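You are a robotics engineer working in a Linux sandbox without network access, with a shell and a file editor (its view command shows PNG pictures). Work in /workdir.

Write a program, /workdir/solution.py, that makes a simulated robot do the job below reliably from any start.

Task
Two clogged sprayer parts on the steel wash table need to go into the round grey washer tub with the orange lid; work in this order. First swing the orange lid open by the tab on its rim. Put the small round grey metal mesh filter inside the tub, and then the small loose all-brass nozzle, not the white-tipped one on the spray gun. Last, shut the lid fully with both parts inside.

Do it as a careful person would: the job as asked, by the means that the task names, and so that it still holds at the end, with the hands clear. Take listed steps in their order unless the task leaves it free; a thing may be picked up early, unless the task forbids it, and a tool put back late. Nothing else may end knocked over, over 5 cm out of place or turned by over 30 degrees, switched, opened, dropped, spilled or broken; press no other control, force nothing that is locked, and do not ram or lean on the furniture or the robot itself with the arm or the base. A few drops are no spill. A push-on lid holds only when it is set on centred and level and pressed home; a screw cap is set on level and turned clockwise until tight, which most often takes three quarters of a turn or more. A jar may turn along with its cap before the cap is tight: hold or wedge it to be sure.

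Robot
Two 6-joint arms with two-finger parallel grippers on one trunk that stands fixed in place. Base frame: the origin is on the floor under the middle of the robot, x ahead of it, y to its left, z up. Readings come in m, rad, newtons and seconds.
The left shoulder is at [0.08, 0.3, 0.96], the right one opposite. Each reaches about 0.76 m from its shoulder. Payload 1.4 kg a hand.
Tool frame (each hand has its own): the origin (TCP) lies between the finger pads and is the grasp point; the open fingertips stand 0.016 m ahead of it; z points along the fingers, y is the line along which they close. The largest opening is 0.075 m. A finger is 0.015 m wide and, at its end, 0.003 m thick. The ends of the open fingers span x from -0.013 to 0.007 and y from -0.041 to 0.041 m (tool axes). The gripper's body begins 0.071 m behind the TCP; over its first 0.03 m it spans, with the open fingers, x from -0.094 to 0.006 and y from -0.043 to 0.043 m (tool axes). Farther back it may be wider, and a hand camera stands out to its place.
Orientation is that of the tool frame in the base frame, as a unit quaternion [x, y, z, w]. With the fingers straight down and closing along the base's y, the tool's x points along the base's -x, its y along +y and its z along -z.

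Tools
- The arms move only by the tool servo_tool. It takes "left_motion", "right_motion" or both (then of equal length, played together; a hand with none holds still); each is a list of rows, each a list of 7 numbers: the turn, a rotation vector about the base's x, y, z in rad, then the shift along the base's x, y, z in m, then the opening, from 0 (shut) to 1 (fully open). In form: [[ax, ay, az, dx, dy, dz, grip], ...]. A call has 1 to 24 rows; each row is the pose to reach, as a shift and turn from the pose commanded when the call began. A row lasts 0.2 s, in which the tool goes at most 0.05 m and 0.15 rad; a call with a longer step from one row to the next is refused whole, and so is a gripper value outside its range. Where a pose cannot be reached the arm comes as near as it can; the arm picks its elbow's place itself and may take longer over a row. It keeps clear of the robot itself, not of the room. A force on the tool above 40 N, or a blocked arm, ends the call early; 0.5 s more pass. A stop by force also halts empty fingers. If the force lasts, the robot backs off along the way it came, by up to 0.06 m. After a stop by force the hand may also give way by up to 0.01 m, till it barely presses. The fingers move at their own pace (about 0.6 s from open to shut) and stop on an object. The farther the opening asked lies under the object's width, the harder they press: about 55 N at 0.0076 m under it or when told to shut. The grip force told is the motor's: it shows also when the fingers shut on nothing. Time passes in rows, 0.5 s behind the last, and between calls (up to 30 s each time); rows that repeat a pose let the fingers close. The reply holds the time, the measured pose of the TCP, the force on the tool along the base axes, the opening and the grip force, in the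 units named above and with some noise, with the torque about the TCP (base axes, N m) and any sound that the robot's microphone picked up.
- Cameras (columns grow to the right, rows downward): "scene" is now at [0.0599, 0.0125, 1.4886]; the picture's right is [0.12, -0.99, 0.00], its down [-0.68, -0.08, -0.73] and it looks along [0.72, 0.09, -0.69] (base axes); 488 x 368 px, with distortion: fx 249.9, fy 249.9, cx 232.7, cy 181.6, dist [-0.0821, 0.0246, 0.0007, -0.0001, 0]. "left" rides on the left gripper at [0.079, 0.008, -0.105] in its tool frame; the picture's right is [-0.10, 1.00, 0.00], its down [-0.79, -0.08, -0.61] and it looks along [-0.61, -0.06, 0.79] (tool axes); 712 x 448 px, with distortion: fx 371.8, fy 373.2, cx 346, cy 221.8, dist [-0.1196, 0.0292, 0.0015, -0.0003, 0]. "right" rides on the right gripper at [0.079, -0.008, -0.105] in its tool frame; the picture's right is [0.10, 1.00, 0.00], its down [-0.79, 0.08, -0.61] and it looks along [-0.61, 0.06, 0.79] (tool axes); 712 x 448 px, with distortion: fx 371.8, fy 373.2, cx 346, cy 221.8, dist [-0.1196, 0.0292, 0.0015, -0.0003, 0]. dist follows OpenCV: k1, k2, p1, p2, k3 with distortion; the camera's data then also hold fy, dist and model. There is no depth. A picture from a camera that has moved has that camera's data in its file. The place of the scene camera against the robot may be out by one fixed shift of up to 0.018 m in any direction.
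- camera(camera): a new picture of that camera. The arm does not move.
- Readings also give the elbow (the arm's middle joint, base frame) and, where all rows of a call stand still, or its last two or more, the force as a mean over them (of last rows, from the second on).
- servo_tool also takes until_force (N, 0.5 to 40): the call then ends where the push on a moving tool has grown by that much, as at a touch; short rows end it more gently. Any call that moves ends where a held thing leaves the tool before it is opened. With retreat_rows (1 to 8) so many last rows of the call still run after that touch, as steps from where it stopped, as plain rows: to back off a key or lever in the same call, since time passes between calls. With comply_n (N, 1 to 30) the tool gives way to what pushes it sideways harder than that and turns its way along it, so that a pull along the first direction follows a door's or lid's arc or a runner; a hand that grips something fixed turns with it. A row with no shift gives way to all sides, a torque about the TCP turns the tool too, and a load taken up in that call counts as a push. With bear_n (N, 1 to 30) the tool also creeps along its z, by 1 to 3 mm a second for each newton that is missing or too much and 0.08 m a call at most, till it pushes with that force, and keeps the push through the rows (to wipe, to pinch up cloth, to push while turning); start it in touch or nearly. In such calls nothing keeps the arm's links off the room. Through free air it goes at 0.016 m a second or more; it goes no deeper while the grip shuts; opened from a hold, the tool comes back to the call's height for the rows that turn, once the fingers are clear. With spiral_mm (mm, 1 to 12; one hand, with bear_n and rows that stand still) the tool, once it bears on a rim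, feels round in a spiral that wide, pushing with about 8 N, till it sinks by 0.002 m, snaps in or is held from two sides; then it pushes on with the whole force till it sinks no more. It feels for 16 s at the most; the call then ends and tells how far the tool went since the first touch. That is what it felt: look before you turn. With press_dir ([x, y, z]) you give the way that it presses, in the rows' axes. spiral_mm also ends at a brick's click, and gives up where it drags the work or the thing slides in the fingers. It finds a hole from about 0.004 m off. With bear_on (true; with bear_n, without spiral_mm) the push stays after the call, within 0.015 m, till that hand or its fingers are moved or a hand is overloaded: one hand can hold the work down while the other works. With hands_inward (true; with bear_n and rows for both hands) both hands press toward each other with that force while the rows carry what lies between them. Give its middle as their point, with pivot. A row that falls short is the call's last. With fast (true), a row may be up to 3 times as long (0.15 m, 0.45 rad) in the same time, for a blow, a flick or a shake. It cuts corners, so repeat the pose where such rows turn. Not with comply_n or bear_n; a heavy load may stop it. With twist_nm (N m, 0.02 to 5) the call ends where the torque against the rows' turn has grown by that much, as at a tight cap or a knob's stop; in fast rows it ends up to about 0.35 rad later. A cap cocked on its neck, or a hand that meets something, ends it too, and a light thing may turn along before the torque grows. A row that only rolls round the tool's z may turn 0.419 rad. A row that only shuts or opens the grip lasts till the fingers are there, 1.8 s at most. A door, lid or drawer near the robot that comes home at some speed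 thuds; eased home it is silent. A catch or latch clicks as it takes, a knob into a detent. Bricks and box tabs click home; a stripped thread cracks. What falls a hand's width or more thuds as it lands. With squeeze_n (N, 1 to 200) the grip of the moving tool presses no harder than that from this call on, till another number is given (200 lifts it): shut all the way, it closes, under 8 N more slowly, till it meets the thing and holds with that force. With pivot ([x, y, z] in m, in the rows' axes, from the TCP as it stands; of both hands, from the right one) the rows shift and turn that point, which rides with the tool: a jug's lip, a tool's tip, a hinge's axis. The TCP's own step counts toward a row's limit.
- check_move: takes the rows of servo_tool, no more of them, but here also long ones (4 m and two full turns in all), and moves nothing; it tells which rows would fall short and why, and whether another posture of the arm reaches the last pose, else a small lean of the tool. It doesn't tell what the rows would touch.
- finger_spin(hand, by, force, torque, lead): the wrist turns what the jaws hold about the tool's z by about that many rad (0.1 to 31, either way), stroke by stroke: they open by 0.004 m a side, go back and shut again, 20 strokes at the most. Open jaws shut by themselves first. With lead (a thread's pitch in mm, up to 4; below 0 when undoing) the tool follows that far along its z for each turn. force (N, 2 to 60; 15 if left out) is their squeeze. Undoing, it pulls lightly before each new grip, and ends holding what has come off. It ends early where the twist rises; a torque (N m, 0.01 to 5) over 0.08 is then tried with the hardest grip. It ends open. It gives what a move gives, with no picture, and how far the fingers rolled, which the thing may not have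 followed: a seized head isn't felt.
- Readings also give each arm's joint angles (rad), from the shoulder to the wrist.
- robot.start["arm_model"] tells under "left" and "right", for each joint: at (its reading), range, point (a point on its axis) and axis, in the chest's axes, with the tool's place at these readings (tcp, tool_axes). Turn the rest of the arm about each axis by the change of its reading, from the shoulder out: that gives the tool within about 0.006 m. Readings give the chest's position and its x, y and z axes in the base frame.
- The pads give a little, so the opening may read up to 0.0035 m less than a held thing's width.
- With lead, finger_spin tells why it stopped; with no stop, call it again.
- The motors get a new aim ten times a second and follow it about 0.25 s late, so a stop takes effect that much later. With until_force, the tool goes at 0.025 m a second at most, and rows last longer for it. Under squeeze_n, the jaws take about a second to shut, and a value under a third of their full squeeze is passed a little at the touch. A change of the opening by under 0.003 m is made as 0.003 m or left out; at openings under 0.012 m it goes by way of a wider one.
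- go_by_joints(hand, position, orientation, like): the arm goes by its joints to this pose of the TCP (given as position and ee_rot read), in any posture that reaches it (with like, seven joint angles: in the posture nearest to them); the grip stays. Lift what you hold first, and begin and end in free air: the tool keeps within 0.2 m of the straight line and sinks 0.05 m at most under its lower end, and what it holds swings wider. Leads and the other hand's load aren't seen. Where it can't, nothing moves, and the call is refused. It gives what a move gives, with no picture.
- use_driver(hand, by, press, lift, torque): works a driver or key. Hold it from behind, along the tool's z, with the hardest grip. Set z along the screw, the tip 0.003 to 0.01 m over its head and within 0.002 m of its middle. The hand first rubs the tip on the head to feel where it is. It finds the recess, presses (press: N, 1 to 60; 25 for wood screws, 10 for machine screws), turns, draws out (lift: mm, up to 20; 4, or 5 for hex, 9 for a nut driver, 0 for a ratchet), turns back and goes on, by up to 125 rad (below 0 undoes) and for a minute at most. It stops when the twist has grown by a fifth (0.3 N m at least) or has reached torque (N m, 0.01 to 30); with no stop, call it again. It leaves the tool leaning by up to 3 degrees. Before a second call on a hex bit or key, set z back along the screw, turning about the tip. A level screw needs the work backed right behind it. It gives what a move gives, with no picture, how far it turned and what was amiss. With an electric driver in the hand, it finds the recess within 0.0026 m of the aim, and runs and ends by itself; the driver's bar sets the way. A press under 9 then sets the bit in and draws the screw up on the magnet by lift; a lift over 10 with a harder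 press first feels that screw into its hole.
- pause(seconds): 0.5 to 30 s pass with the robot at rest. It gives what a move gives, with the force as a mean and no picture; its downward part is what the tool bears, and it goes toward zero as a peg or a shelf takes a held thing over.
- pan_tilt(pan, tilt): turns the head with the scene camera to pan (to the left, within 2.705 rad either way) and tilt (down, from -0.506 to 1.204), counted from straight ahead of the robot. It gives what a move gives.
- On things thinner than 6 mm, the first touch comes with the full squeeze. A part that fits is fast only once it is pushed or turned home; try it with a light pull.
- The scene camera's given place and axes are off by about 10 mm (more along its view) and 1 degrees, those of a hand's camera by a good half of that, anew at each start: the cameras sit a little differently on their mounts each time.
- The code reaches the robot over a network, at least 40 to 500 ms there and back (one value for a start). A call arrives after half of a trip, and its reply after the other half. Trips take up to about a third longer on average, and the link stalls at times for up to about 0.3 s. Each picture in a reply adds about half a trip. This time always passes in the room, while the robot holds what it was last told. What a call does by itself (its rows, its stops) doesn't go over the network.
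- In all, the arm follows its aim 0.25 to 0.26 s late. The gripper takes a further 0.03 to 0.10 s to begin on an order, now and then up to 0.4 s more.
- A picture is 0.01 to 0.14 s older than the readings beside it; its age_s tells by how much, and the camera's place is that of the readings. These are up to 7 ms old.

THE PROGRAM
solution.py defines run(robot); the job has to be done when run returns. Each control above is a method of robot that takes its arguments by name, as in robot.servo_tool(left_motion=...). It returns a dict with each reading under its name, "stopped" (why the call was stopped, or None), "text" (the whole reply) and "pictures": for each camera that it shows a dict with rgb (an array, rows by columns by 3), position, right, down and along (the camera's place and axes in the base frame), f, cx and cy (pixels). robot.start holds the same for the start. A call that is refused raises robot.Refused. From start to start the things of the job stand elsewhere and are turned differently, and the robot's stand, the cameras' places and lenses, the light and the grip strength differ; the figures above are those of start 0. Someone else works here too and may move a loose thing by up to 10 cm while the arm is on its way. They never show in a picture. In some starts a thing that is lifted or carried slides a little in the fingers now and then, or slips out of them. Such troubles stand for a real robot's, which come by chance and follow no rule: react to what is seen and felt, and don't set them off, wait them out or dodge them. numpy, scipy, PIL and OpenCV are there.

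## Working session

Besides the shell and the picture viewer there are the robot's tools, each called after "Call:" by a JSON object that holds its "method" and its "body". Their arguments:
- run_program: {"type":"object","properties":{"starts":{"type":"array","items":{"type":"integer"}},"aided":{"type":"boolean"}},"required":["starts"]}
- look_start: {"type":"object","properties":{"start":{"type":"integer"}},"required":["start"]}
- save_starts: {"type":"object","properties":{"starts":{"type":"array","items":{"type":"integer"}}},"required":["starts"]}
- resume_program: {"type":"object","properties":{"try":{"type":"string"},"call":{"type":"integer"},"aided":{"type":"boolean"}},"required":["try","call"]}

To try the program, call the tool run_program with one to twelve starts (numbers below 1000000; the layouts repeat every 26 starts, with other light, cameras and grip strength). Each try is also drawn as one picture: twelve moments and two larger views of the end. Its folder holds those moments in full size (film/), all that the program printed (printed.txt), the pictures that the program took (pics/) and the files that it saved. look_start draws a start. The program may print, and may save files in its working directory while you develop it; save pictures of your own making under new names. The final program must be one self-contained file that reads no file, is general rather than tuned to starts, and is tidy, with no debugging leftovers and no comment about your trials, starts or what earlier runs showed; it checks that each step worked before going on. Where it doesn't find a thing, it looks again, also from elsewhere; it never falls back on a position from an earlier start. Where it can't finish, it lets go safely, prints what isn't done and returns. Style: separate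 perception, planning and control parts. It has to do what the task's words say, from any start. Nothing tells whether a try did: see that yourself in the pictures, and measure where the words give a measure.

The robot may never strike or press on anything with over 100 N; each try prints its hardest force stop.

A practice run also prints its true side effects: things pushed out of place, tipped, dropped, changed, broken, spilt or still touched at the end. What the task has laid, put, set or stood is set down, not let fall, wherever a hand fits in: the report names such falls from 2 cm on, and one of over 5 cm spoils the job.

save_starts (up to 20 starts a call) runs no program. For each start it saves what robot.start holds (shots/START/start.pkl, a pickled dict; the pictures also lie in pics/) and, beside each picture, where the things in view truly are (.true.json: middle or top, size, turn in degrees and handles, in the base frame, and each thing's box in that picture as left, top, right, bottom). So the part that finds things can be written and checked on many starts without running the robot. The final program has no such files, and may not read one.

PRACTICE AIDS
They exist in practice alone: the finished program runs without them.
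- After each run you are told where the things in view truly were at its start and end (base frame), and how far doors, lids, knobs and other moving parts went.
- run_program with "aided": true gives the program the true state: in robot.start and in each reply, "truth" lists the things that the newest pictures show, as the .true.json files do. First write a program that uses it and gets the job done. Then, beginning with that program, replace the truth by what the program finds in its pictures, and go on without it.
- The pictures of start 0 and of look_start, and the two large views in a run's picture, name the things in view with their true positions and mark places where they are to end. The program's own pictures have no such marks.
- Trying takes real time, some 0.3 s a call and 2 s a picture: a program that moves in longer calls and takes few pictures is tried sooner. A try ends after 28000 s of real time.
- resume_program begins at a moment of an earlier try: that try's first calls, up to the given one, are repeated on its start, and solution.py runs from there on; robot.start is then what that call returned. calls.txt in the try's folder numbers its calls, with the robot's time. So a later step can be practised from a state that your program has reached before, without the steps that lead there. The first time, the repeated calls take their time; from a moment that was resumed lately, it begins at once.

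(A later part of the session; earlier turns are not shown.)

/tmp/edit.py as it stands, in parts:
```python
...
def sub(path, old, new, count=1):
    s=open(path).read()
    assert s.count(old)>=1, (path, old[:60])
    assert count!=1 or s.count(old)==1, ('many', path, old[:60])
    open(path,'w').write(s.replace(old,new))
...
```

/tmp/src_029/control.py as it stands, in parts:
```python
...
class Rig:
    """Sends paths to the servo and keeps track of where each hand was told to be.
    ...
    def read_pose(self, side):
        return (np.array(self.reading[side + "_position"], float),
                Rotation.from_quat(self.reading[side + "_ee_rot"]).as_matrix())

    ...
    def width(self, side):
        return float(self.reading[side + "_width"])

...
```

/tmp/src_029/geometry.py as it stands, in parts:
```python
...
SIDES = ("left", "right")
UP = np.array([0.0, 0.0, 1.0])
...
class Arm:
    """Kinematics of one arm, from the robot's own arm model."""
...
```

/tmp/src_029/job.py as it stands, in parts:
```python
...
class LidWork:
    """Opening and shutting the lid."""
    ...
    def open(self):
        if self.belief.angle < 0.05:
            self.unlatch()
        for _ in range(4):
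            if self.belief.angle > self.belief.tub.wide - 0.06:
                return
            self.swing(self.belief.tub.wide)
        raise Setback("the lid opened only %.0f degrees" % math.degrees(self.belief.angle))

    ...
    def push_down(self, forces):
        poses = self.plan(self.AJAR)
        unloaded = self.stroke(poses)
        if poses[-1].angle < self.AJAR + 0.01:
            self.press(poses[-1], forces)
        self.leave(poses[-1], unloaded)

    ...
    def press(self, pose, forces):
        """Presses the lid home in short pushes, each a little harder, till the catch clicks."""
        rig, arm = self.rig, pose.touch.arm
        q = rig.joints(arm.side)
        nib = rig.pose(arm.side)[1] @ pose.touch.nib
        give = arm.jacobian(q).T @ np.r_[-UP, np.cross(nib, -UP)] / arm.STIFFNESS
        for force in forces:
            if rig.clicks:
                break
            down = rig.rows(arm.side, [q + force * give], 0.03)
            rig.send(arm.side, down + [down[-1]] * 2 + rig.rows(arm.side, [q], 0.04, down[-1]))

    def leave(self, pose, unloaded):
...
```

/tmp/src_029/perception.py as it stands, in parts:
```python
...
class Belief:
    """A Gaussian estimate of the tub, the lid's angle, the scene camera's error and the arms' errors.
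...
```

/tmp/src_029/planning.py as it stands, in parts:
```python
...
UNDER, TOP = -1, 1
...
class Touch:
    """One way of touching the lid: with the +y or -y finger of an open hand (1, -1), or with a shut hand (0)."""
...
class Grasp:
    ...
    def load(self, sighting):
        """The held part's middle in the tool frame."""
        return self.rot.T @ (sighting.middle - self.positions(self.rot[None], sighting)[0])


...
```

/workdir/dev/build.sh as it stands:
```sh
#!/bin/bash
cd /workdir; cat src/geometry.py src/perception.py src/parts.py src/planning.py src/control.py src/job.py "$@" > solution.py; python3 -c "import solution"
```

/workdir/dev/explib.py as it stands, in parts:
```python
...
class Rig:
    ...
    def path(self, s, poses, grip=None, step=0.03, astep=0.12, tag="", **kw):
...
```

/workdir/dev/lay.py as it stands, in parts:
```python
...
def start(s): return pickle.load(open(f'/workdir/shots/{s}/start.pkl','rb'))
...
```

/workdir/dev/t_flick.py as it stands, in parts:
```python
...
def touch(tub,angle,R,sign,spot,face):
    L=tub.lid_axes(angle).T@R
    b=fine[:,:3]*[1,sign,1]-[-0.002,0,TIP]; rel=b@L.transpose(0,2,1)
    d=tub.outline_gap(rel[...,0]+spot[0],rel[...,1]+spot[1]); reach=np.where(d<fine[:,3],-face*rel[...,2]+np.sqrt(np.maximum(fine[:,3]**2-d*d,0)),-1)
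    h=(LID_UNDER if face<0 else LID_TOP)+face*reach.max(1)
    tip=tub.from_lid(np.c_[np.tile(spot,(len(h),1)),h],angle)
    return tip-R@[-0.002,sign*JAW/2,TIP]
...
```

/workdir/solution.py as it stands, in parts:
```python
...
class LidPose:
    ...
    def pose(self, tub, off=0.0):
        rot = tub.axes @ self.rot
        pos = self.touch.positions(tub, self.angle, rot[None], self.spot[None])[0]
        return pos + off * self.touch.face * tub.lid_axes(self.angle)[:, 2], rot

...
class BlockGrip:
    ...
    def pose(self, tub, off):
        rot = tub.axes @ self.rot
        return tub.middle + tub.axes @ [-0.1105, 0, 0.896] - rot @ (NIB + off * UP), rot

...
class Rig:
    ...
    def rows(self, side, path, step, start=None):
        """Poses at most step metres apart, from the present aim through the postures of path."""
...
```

View /workdir/pics/m.png

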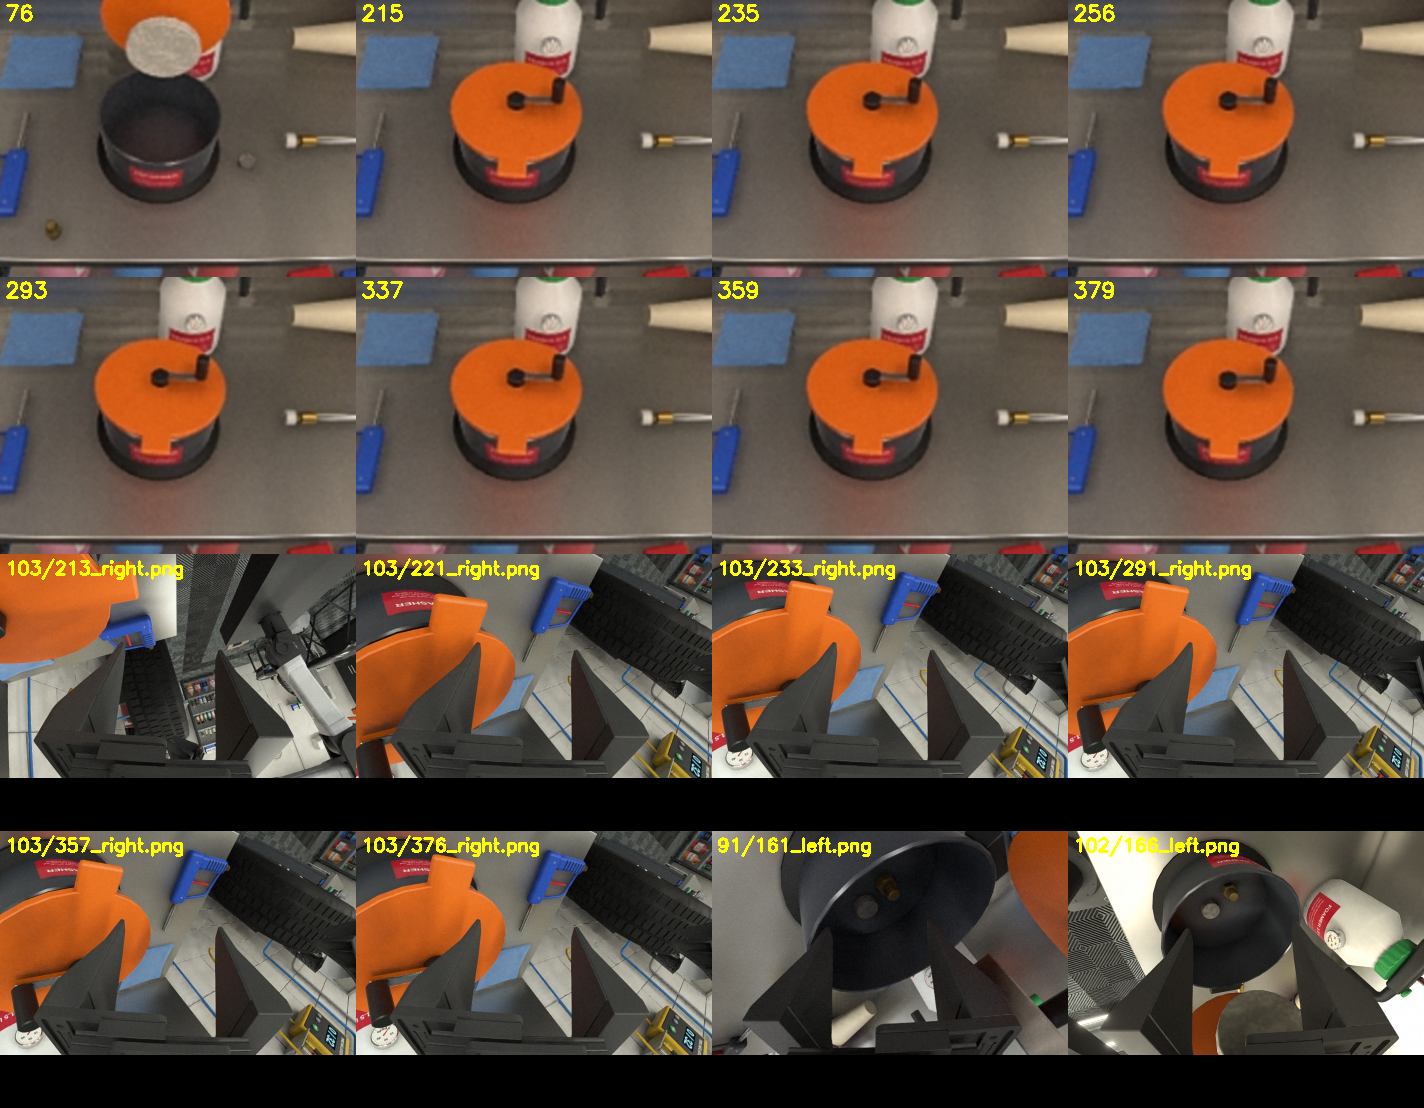

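```bash
cd /workdir && cat > dev/t_press.py <<'EOF'
import pickle, glob, sys, numpy as np
np.set_printoptions(suppress=True, precision=1, linewidth=200)
for f in sorted(glob.glob('runs/019*/log.pkl'))+sorted(glob.glob('runs/0[23]*/log.pkl')):
    L=pickle.load(open(f,'rb')); out=[]; cost=''
    for e in L:
        if e['name']=='say' and e['text'].startswith('plan_stroke') and '>3 ' in e['text']: out.append('|'+e['text'].split()[1]+' c'+e['text'].split()[3])
        if e['name']!='servo_tool': continue
        side='left' if 'left_motion' in e['kw'] else 'right'; R=np.array(e['kw'][side+'_motion'])
        if len(R)>=4 and np.abs(R[-1,:6]).max()<0.06 and any((R[i]==R[i+1]).all() and (R[i]==R[i+2]).all() for i in range(len(R)-2)):
            r=e['reply']; out.append('%.0f%s%s'%(-R[:,5].min()*1000,'C' if 'click' in r['text'] else '', '' if not r['stopped'] else 'F' if 'force' in r['stopped'] else 'B'))
    print(f.split('/')[1],' '.join(out))
EOF
python3 dev/t_press.py; grep -n "STIFFNESS" src/*.py; sed -n '/^def plan_stroke/,/^class /p' src/planning.py
```

```text
019_start19 |left1 c1.7 101 146 184C |left0 c1.8 114
019_start23 |left1 c3.1 104 157CF
019_start24 |left-1 c3.5 70 104C
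019_start25 
019_start30 |right-1 c1.4 86 130 162 188C |right0 c0.1 89
019_start34 |left1 c1.5 70 106C |left0 c0.1 73
020_start19 
020_start24 |left-1 c3.4 71 105C
020_start25 |right-1 c12.8 33 50 64 76CF
020_start27 |left1 c1.3 81 123 154 179C |left0 c0.1 78
020_start28 |left1 c1.3 83 126C |left0 c0.1 90
020_start29 |right-1 c2.0 91 136CF
020_start31 |right-1 c1.4 87 129 159 184B
020_start32 |left1 c8.4 39 57 73C
023_start19 |left1 c1.7 99 149 188 220CB |left0 c1.7 117
023_start33 |left1 c1.7 86 129C
023_start35 |left0 c4.1 120 174C
023_start36 |right0 c4.4 115 172 215C
023_start37 |right-1 c2.2 105 154 193 224CF
023_start38 |right-1 c1.7 96 140C |left0 c0.4 105
023_start39 |left1 c1.8 96 142CF
023_start40 |right-1 c2.6 97 140 174CF
023_start41 |left1 c13.3 47 72 93 112C
023_start42 |left1 c1.8 78 117 145C
027_start60 |left1 c1.6 71 103 127C |left0 c0.1 72
027_start64 |right-1 c1.7 91 134 168 195CB |right0 c0.4
027_start71 |left0 c1.8 95 144 181 210B 236B |right1 c0.1 71 102 127 146 160CB |left0 c1.9 115
028_start71 |left0 c1.7 95 144 180 210B 240CB |left0 c1.8 119
032_start103 |right-1 c14.1 33 49 63 75 86CF
src/geometry.py:85:    STIFFNESS = np.array([80.0, 80.0, 80.0, 10.0, 10.0, 10.0])
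src/job.py:347:        give = arm.jacobian(q).T @ np.r_[-UP, np.cross(nib, -UP)] / arm.STIFFNESS
def plan_stroke(arms, room, start, goal):
    """Lid poses that push the lid from one angle as far toward another as one touch does well."""
    face = UNDER if goal > start else TOP
    angles = np.linspace(start, goal, int(abs(goal - start) / 0.15) + 2)
    options = [_stroke_with(touch, room, angles) for touch in touches(arms, face)]
    return min(options, key=lambda option: option[0])[1]


def _stroke_with(touch, room, angles):
    tub, arm = room.tub, touch.arm
    layers, best = [], (np.inf, None, None)
    for k, angle in enumerate(angles):
        rots = ORIENTATIONS[touch.ramp(tub, angle, ORIENTATIONS) < 0.55]
        rough, slack = arm.inverse(tub.from_lid([0.225, 0, 0], angle) - rots @ touch.nib, rots)
        keep = slack > -0.05
        if layers and keep.any():
            keep[keep] = cdist(rough[keep], layers[-1]["q"], "chebyshev").min(1) < 0.5
        if not keep.any():
            break
        holds = HOLDS[touch.face] + (RIM_HOLDS if touch.face == TOP and angle > 1.2 else [])
        rots, kinds = all_pairs(rots[keep], holds)
        spots = kinds[:, :2] + kinds[:, 2:3] * (rots[:, :, 2] @ tub.lid_axes(angle))[:, :2]
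        q, slack = arm.inverse(touch.positions(tub, angle, rots, spots), rots)
        room_left = np.where(slack > 0.05, 1.0, -1.0)
        room_left[slack > 0.05] = touch.clearance(Reach(arm, room, angle, touch.width), q[slack > 0.05])
        cost = (4 * shortfall(room_left, 0.025) + 2 * shortfall(slack, 0.3) + kinds[:, 3]
                + 4 * np.maximum(touch.ramp(tub, angle, rots), 0) ** 2)
        cost = np.where(room_left > 0.003, cost * (1 if layers else 2), np.inf)
        back = np.zeros(len(q), int)
        if layers:
            apart, slide = cdist(q, layers[-1]["q"]), cdist(spots, layers[-1]["spot"])
            ways = np.where(apart < 0.55, 5 * apart ** 2, np.inf) + layers[-1]["cost"] + 20 * slide
            back = ways.argmin(1)
            cost += ways.min(1)
        live = np.argsort(cost)[:min(600, np.isfinite(cost).sum())]
        if not len(live):
            break
        layers.append({"q": q[live], "rot": rots[live], "spot": spots[live], "cost": cost[live], "back": back[live]})
        left = len(angles) - 1 - k
        total = layers[-1]["cost"][0] + 2.5 * left + 4 * (left > 0)
        if k >= min(2, len(angles) - 1) and total < best[0]:
            best = (total, k, 0)
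    total, last, node = best
    poses = []
    for k in range(last, -1, -1) if last else ():
        layer = layers[k]
        poses.insert(0, LidPose(touch, tub, angles[k], layer["rot"][node], layer["spot"][node], layer["cost"][node]))
        node = layer["back"][node]
    return total, poses


FINE = (1.0, 1.0, 0.7, 0.5, 0.35, 0.25)
PINCH = np.array([-0.0035, 0.0, 0.011])     # the point of the pads that is put on a part's axis


class Grasp:
```

Call:
{"method": "save_starts", "body": {"starts": [103]}}

```text
shots/103: start.pkl, pics/000_scene.true.json, pics/000_right.true.json, pics/000_left.true.json
```

```bash
cd /workdir && cat > dev/press103.py <<'EOF'

import pickle, types
def run(robot):
    st = pickle.load(open('/workdir/shots/103/start.pkl', 'rb'))
    arms = {s: Arm(st, s) for s in SIDES}; belief = Belief(arms); rig = Rig(robot, arms, belief)
    lid = LidWork(types.SimpleNamespace(rig=rig, belief=belief))
    send = rig.send
    def told(side, poses, **k):
        r = send(side, poses, **k); print("rows", len(poses), "clicks", rig.clicks, "stopped", (rig.reading["stopped"] or "")[:90]); return r
    rig.send = told
    lid.press(types.SimpleNamespace(touch=Touch(arms["right"], -1, TOP)), (20, 25, 30, 35, 40, 46))
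    pos, rot = rig.aims["right"]; rig.send("right", [(pos + k * 0.02 * UP, rot) for k in (1, 2, 3)])
EOF
dev/build.sh dev/press103.py
```

```text
(no output)
```

Call:
{"method": "resume_program", "body": {"try": "031_start103", "call": 232}}

```text
start 103: the program ran to its end; ended at 363 s after 4 calls; force stops 1, the hardest at 40 N; side effects: none; picture: runs/034_start103/film.png
truly, at the start (base frame, m): pad washer lid middle [0.535, -0.026, 0.917], turned to -0.0 degrees (shut 0.0, open 95.0); pad washer middle [0.542, -0.026, 0.855], turned -94.0 degrees; clogged brass nozzle middle [0.367, 0.152, 0.817], turned 139.0 degrees; air blow gun middle [0.5, 0.302, 0.812], turned 61.0 degrees; air blow gun trigger middle [0.462, 0.295, 0.812], turned to -0.0 degrees (shut 0.0, open 18.0); forty degree nozzle middle [0.54, -0.285, 0.816], turned 90.0 degrees; wash sponge middle [0.4, -0.48, 0.817]; pad washer crank middle [0.537, -0.063, 0.945], turned to -0.0 degrees (shut 0.0, open 360.0); spray gun trigger middle [0.484, -0.618, 0.816], turned to -0.0 degrees (shut 0.0, open 18.0); spray gun middle [0.477, -0.495, 0.816], turned 86.0 degrees; microfiber towel middle [0.775, 0.24, 0.803], its own corners [[0.861, 0.153, 0.801], [0.862, 0.16, 0.803], [0.857, 0.159, 0.804], [0.853, 0.157, 0.806]], 27% lying open; pump foamer middle [0.762, -0.1, 0.907], turned -90.0 degrees; foamer head middle [0.77, -0.104, 0.992], turned -90.0 degrees
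truly, at the end (base frame, m): pad washer lid middle [0.532, -0.025, 0.917], turned to 0.0 degrees (shut 0.0, open 95.0); pad washer middle [0.54, -0.025, 0.855], turned -95.0 degrees; clogged brass nozzle middle [0.523, 0.024, 0.829], turned 175.0 degrees; pad washer crank middle [0.535, -0.062, 0.945], turned to 0.2 degrees (shut 0.0, open 360.0); air blow gun trigger middle [0.462, 0.295, 0.812], turned to -0.0 degrees (shut 0.0, open 18.0); air blow gun middle [0.5, 0.302, 0.812], turned 61.0 degrees; forty degree nozzle middle [0.54, -0.285, 0.816], turned 90.0 degrees; foamer head middle [0.77, -0.104, 0.992], turned -90.0 degrees; foamer pump middle [0.77, -0.1, 1.113], slid to -0.0 (shut 0.0, open 0.055); pump foamer middle [0.762, -0.1, 0.907], turned -90.0 degrees
truly, parts that move: pad washer lid turns from 0 (shut) to 95 (open) degrees: -0 at the start, -0 to 87.6 on the way, 0 at the end; air blow gun trigger turns from 0 (shut) to 18 (open) degrees: -0 at the start, -0 to -0 on the way, -0 at the end; pad washer crank turns from 0 (shut) to 360 (open) degrees: -0 at the start, -1.7 to 0.2 on the way, 0.2 at the end; spray gun trigger turns from 0 (shut) to 18 (open) degrees: -0 at the start, -0 to -0 on the way, -0 at the end; foamer pump slides from 0 (shut) to 55 (open) mm: -0 at the start, -0 to -0 on the way, -0 at the end
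rows 9 clicks 0 stopped 
rows 9 clicks 0 stopped 
rows 11 clicks 1 stopped stopped in row 7 (right hand): the force on the tool passed its limit at 40 N (the reading
rows 3 clicks 1 stopped
```

```bash
cd /workdir && dev/build.sh && cmp solution.py /tmp/solution_029.py
```

```text
(no output)
```

```bash
cd /workdir && cat > /tmp/e2.py <<'EOF'
import sys; sys.path.insert(0,'dev')
from edit import *
sub('src/job.py', '''        for _ in range(4):
            self.push_down((10, 15, 20, 25, 30))
''', '''        for hardest in (30, 40, 45, 50):
            self.push_down(range(10, hardest + 1, 5))
''')
EOF
python3 /tmp/e2.py; cat > dev/presshard.py <<'EOF'

import pickle, types
def run(robot):
    st = pickle.load(open('/workdir/shots/103/start.pkl', 'rb'))
    arms = {s: Arm(st, s) for s in SIDES}; belief = Belief(arms); rig = Rig(robot, arms, belief)
    lid = LidWork(types.SimpleNamespace(rig=rig, belief=belief))
    side = min(SIDES, key=lambda s: rig.read_pose(s)[0][2]); finger = 0
    if rig.width(side) > 0.03:
        finger = -1 if rig.read_pose(side)[1][2, 1] > 0 else 1
    rig.grips[side] = 1.0 if finger else 0.0
    p0 = rig.read_pose(side)[0]; send = rig.send
    def told(side, poses, **k):
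        r = send(side, poses, **k); print(len(poses), "c", rig.clicks, (rig.reading["stopped"] or "")[11:75], ((rig.read_pose(side)[0] - p0) * 1000).round()); rig.clicks = 0; return r
    rig.send = told
    print(side, finger)
    lid.press(types.SimpleNamespace(touch=Touch(arms[side], finger, TOP)), range(25, 51, 5))
    pos, rot = rig.aims[side]; send(side, [(pos + k * 0.02 * UP, rot) for k in (1, 2, 3)])
EOF
dev/build.sh dev/presshard.py; python3 - <<'EOF'
import pickle, numpy as np
for r in ('023_start19','023_start36','023_start37','023_start41'):
    L=pickle.load(open(f'/workdir/runs/{r}/log.pkl','rb'))
    for e in L:
        if e['name']!='servo_tool': continue
        side='left' if 'left_motion' in e['kw'] else 'right'; R=np.array(e['kw'][side+'_motion'])
        if len(R)>=4 and np.abs(R[-1,:6]).max()<0.06 and any((R[i]==R[i+1]).all() and (R[i]==R[i+2]).all() for i in range(len(R)-2)):
            print(r, 'first press', e['n']); break
EOF
```

```text
023_start19 first press 184
023_start36 first press 165
023_start37 first press 212
023_start41 first press 169
```

Call:
{"method": "resume_program", "body": {"try": "031_start103", "call": 232}}

```text
start 103: the program ran to its end; ended at 369 s after 7 calls; force stops 1, the hardest at 40 N; side effects: none; picture: runs/035_start103/film.png
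truly, at the start (base frame, m): pad washer lid middle [0.535, -0.026, 0.917], turned to -0.0 degrees (shut 0.0, open 95.0); pad washer middle [0.542, -0.026, 0.855], turned -94.0 degrees; clogged brass nozzle middle [0.367, 0.152, 0.817], turned 139.0 degrees; air blow gun middle [0.5, 0.302, 0.812], turned 61.0 degrees; air blow gun trigger middle [0.462, 0.295, 0.812], turned to -0.0 degrees (shut 0.0, open 18.0); forty degree nozzle middle [0.54, -0.285, 0.816], turned 90.0 degrees; wash sponge middle [0.4, -0.48, 0.817]; pad washer crank middle [0.537, -0.063, 0.945], turned to -0.0 degrees (shut 0.0, open 360.0); spray gun trigger middle [0.484, -0.618, 0.816], turned to -0.0 degrees (shut 0.0, open 18.0); spray gun middle [0.477, -0.495, 0.816], turned 86.0 degrees; microfiber towel middle [0.775, 0.24, 0.803], its own corners [[0.861, 0.153, 0.801], [0.862, 0.16, 0.803], [0.857, 0.159, 0.804], [0.853, 0.157, 0.806]], 27% lying open; pump foamer middle [0.762, -0.1, 0.907], turned -90.0 degrees; foamer head middle [0.77, -0.104, 0.992], turned -90.0 degrees
truly, at the end (base frame, m): pad washer lid middle [0.532, -0.025, 0.917], turned to 0.0 degrees (shut 0.0, open 95.0); pad washer middle [0.54, -0.025, 0.855], turned -95.0 degrees; pad washer crank middle [0.535, -0.062, 0.945], turned to 0.3 degrees (shut 0.0, open 360.0); air blow gun trigger middle [0.462, 0.295, 0.812], turned to -0.0 degrees (shut 0.0, open 18.0); air blow gun middle [0.5, 0.302, 0.812], turned 61.0 degrees; forty degree nozzle middle [0.54, -0.285, 0.816], turned 90.0 degrees; foamer head middle [0.77, -0.104, 0.992], turned -90.0 degrees; pump foamer middle [0.762, -0.1, 0.907], turned -90.0 degrees; foamer pump middle [0.77, -0.1, 1.113], slid to -0.0 (shut 0.0, open 0.055)
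truly, parts that move: pad washer lid turns from 0 (shut) to 95 (open) degrees: -0 at the start, -0 to 2.5 on the way, 0 at the end; air blow gun trigger turns from 0 (shut) to 18 (open) degrees: -0 at the start, -0 to -0 on the way, -0 at the end; pad washer crank turns from 0 (shut) to 360 (open) degrees: -0 at the start, -0 to 0.3 on the way, 0.3 at the end; spray gun trigger turns from 0 (shut) to 18 (open) degrees: -0 at the start, -0 to -0 on the way, -0 at the end; sprung scrubbing wheel slides from 0 (shut) to 24 (open) mm: 11.2 at the start, 11.2 to 16.9 on the way, 16.9 at the end; foamer pump slides from 0 (shut) to 55 (open) mm: -0 at the start, -0 to -0 on the way, -0 at the end
right -1
10 c 0  [-1. -1. -0.]
11 c 1 row 7 (right hand): the force on the tool passed its limit at 40 [ -1.  -2. -12.]
13 c 0 row 10 (right hand): the arm was blocked (hand on something outs [ -2.   1. -12.]
14 c 0 row 9 (right hand): the arm was blocked (hand on something outsi [ -4.   4. -12.]
16 c 0 row 9 (right hand): the arm was blocked (hand on something outsi [ -4.   8. -11.]
17 c 0 row 8 (right hand): the arm was blocked (hand on something outsi [ -3.  10. -11.]
```

Call:
{"method": "resume_program", "body": {"try": "023_start19", "call": 183}}

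```text
start 19: the program ran to its end; ended at 307 s after 7 calls; force stops 1, the hardest at 40 N; side effects: pad washer was pushed out of place; picture: runs/036_start19/film.png
truly, at the start (base frame, m): pad washer lid middle [0.586, 0.038, 0.917], turned to -0.0 degrees (shut 0.0, open 95.0); pad washer middle [0.579, 0.038, 0.855], turned 89.0 degrees; wash sponge middle [0.5, -0.38, 0.817]; air blow gun middle [0.6, 0.402, 0.812], turned 61.0 degrees; air blow gun trigger middle [0.562, 0.395, 0.812], turned to -0.0 degrees (shut 0.0, open 18.0); forty degree nozzle middle [0.64, -0.185, 0.816], turned 90.0 degrees; spray gun trigger middle [0.584, -0.518, 0.816], turned to -0.0 degrees (shut 0.0, open 18.0); pad washer crank middle [0.582, 0.075, 0.945], turned to -0.0 degrees (shut 0.0, open 360.0); spray gun middle [0.577, -0.395, 0.816], turned 86.0 degrees
truly, at the end (base frame, m): pad washer lid middle [0.564, 0.043, 0.917], turned to 0.0 degrees (shut 0.0, open 95.0); pad washer middle [0.562, 0.051, 0.855], turned 15.0 degrees; forty degree nozzle middle [0.64, -0.185, 0.816], turned 90.0 degrees; wash sponge middle [0.5, -0.38, 0.817]; foamer thumb trigger middle [0.87, -0.04, 1.053], slid to -0.0 (shut 0.0, open 0.003); foamer head middle [0.87, -0.004, 0.992], turned -90.0 degrees; pump foamer middle [0.862, 0.0, 0.907], turned -90.0 degrees; foamer pump middle [0.87, 0.0, 1.113], slid to -0.0 (shut 0.0, open 0.055); foamer vent button middle [0.87, 0.045, 1.053], slid to -0.0 (shut 0.0, open 0.003); spray gun trigger middle [0.584, -0.518, 0.816], turned to -0.0 degrees (shut 0.0, open 18.0); spray gun middle [0.577, -0.395, 0.816], turned 86.0 degrees
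truly, parts that move: pad washer lid turns from 0 (shut) to 95 (open) degrees: -0 at the start, -0 to 91.1 on the way, 0 at the end; air blow gun trigger turns from 0 (shut) to 18 (open) degrees: -0 at the start, -0 to -0 on the way, -0 at the end; spray gun trigger turns from 0 (shut) to 18 (open) degrees: -0 at the start, -0 to -0 on the way, -0 at the end; pad washer crank turns from 0 (shut) to 360 (open) degrees: -0 at the start, -1.4 to -0 on the way, -1 at the end; foamer pump slides from 0 (shut) to 55 (open) mm: -0 at the start, -0 to -0 on the way, -0 at the end; foamer thumb trigger slides from 0 (shut) to 3 (open) mm: -0 at the start, -0 to -0 on the way, -0 at the end; blower trigger slides from 0 (shut) to 3 (open) mm: -0 at the start, -0 to -0 on the way, -0 at the end; foamer vent button slides from 0 (shut) to 3 (open) mm: -0 at the start, -0 to -0 on the way, -0 at the end
left 1
20 c 1 row 11 (left hand): the force on the tool passed its limit at 40 [  4.   2. -22.]
22 c 0 row 11 (left hand): the arm was blocked (hand on something outsi [  4.  -1. -23.]
25 c 0 row 11 (left hand): the arm was blocked (hand on something outsi [  2.  -1. -24.]
29 c 0 row 11 (left hand): the arm was blocked (hand on something outsi [  0.  -3. -24.]
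31 c 0 row 11 (left hand): the arm was blocked (hand on something outsi [ 12. -12. -22.]
35 c 0 row 11 (left hand): the arm was blocked (hand on something outsi [  8. -10. -23.]
```

Call:
{"method": "resume_program", "body": {"try": "023_start36", "call": 164}}

```text
start 36: the program ran to its end; ended at 264 s after 7 calls; force stops 0; side effects: pad washer lid is still touched; picture: runs/037_start36/film.png
truly, at the start (base frame, m): pad washer lid middle [0.586, 0.046, 0.917], turned to -0.0 degrees (shut 0.0, open 95.0); foam cannon mesh filter middle [0.4, -0.279, 0.808], turned 107.0 degrees; pad washer middle [0.585, 0.039, 0.855], turned 170.0 degrees; wash sponge middle [0.45, -0.38, 0.817]; air blow gun middle [0.55, 0.402, 0.812], turned 61.0 degrees; air blow gun trigger middle [0.512, 0.395, 0.812], turned to -0.0 degrees (shut 0.0, open 18.0); forty degree nozzle middle [0.59, -0.185, 0.816], turned 90.0 degrees; spray gun trigger middle [0.534, -0.518, 0.816], turned to -0.0 degrees (shut 0.0, open 18.0); spray gun middle [0.527, -0.395, 0.816], turned 86.0 degrees; pad washer crank middle [0.549, 0.047, 0.945], turned to -0.0 degrees (shut 0.0, open 360.0); microfiber towel middle [0.825, 0.34, 0.803], its own corners [[0.911, 0.253, 0.801], [0.912, 0.26, 0.803], [0.907, 0.259, 0.804], [0.903, 0.257, 0.806]], 27% lying open
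truly, at the end (base frame, m): pad washer lid middle [0.585, 0.047, 0.917], turned to -0.0 degrees (shut 0.0, open 95.0); pad washer middle [0.583, 0.039, 0.855], turned 170.0 degrees; pump foamer middle [0.812, 0.0, 0.907], turned -90.0 degrees; air blow gun middle [0.55, 0.402, 0.812], turned 61.0 degrees; air blow gun trigger middle [0.512, 0.395, 0.812], turned to -0.0 degrees (shut 0.0, open 18.0); foamer head middle [0.82, -0.004, 0.992], turned -90.0 degrees; microfiber towel middle [0.825, 0.34, 0.803], its own corners [[0.911, 0.253, 0.801], [0.912, 0.26, 0.803], [0.907, 0.259, 0.804], [0.903, 0.257, 0.806]], 27% lying open; foamer pump middle [0.82, 0.0, 1.113], slid to -0.0 (shut 0.0, open 0.055); forty degree nozzle middle [0.59, -0.185, 0.816], turned 90.0 degrees
truly, parts that move: pad washer lid turns from 0 (shut) to 95 (open) degrees: -0 at the start, -0 to 90.6 on the way, -0 at the end; air blow gun trigger turns from 0 (shut) to 18 (open) degrees: -0 at the start, -0 to -0 on the way, -0 at the end; spray gun trigger turns from 0 (shut) to 18 (open) degrees: -0 at the start, -0 to -0 on the way, -0 at the end; pad washer crank turns from 0 (shut) to 360 (open) degrees: -0 at the start, -0 to 1 on the way, 0.6 at the end; foamer pump slides from 0 (shut) to 55 (open) mm: -0 at the start, -0 to -0 on the way, -0 at the end
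right 0
22 c 1 row 11 (right hand): the arm was blocked (hand on something outs [  4.   2. -20.]
25 c 0 row 12 (right hand): the arm was blocked (hand on something outs [  8.   5. -20.]
29 c 0 row 12 (right hand): the arm was blocked (hand on something outs [ 11.   8. -23.]
32 c 0 row 12 (right hand): the arm was blocked (hand on something outs [ 14.  13. -21.]
36 c 0 row 12 (right hand): the arm was blocked (hand on something outs [ 16.  14. -20.]
39 c 0 row 12 (right hand): the arm was blocked (hand on something outs [ 14.  13. -21.]
```

```bash
cd /workdir && cat > /tmp/e3.py <<'EOF'
import sys; sys.path.insert(0,'dev')
from edit import *
sub('src/job.py', '''        """Presses the lid home in short pushes, each a little harder, till the catch clicks."""
        rig, arm = self.rig, pose.touch.arm
''', '''        """Presses the lid home in short pushes, each a little harder, till the catch clicks or the arm gives up."""
        rig, arm, stops = self.rig, pose.touch.arm, 0
''')
sub('src/job.py', '''            if rig.clicks:
                break
            down = rig.rows(arm.side, [q + force * give], 0.03)
            rig.send(arm.side, down + [down[-1]] * 2 + rig.rows(arm.side, [q], 0.04, down[-1]))
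''', '''            if rig.clicks or stops == 2:
                break
            down = rig.rows(arm.side, [q + force * give], 0.03)
            stops += not rig.send(arm.side, down + [down[-1]] * 2 + rig.rows(arm.side, [q], 0.04, down[-1]))
''')
EOF
python3 /tmp/e3.py && dev/build.sh && diff /tmp/solution_029.py solution.py; awk 'length>120' solution.py | wc -l; grep -c "pickle\|/workdir" solution.py; cp solution.py /tmp/solution_038.py; rm -rf /tmp/src_038; cp -r src /tmp/src_038; ls runs | sed 's/.*start//' | sort -n | uniq | tail -12 | tr '\n' ' '
```

```text
1727,1728c1727,1728
<         for _ in range(4):
<             self.push_down((10, 15, 20, 25, 30))
---
>         for hardest in (30, 40, 45, 50):
>             self.push_down(range(10, hardest + 1, 5))
1815,1816c1815,1816
<         """Presses the lid home in short pushes, each a little harder, till the catch clicks."""
<         rig, arm = self.rig, pose.touch.arm
---
>         """Presses the lid home in short pushes, each a little harder, till the catch clicks or the arm gives up."""
>         rig, arm, stops = self.rig, pose.touch.arm, 0
1821c1821
<             if rig.clicks:
---
>             if rig.clicks or stops == 2:
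1824c1824
<             rig.send(arm.side, down + [down[-1]] * 2 + rig.rows(arm.side, [q], 0.04, down[-1]))
---
>             stops += not rig.send(arm.side, down + [down[-1]] * 2 + rig.rows(arm.side, [q], 0.04, down[-1]))
0
0
86 87 88 89 90 91 92 93 94 97 102 103 
```

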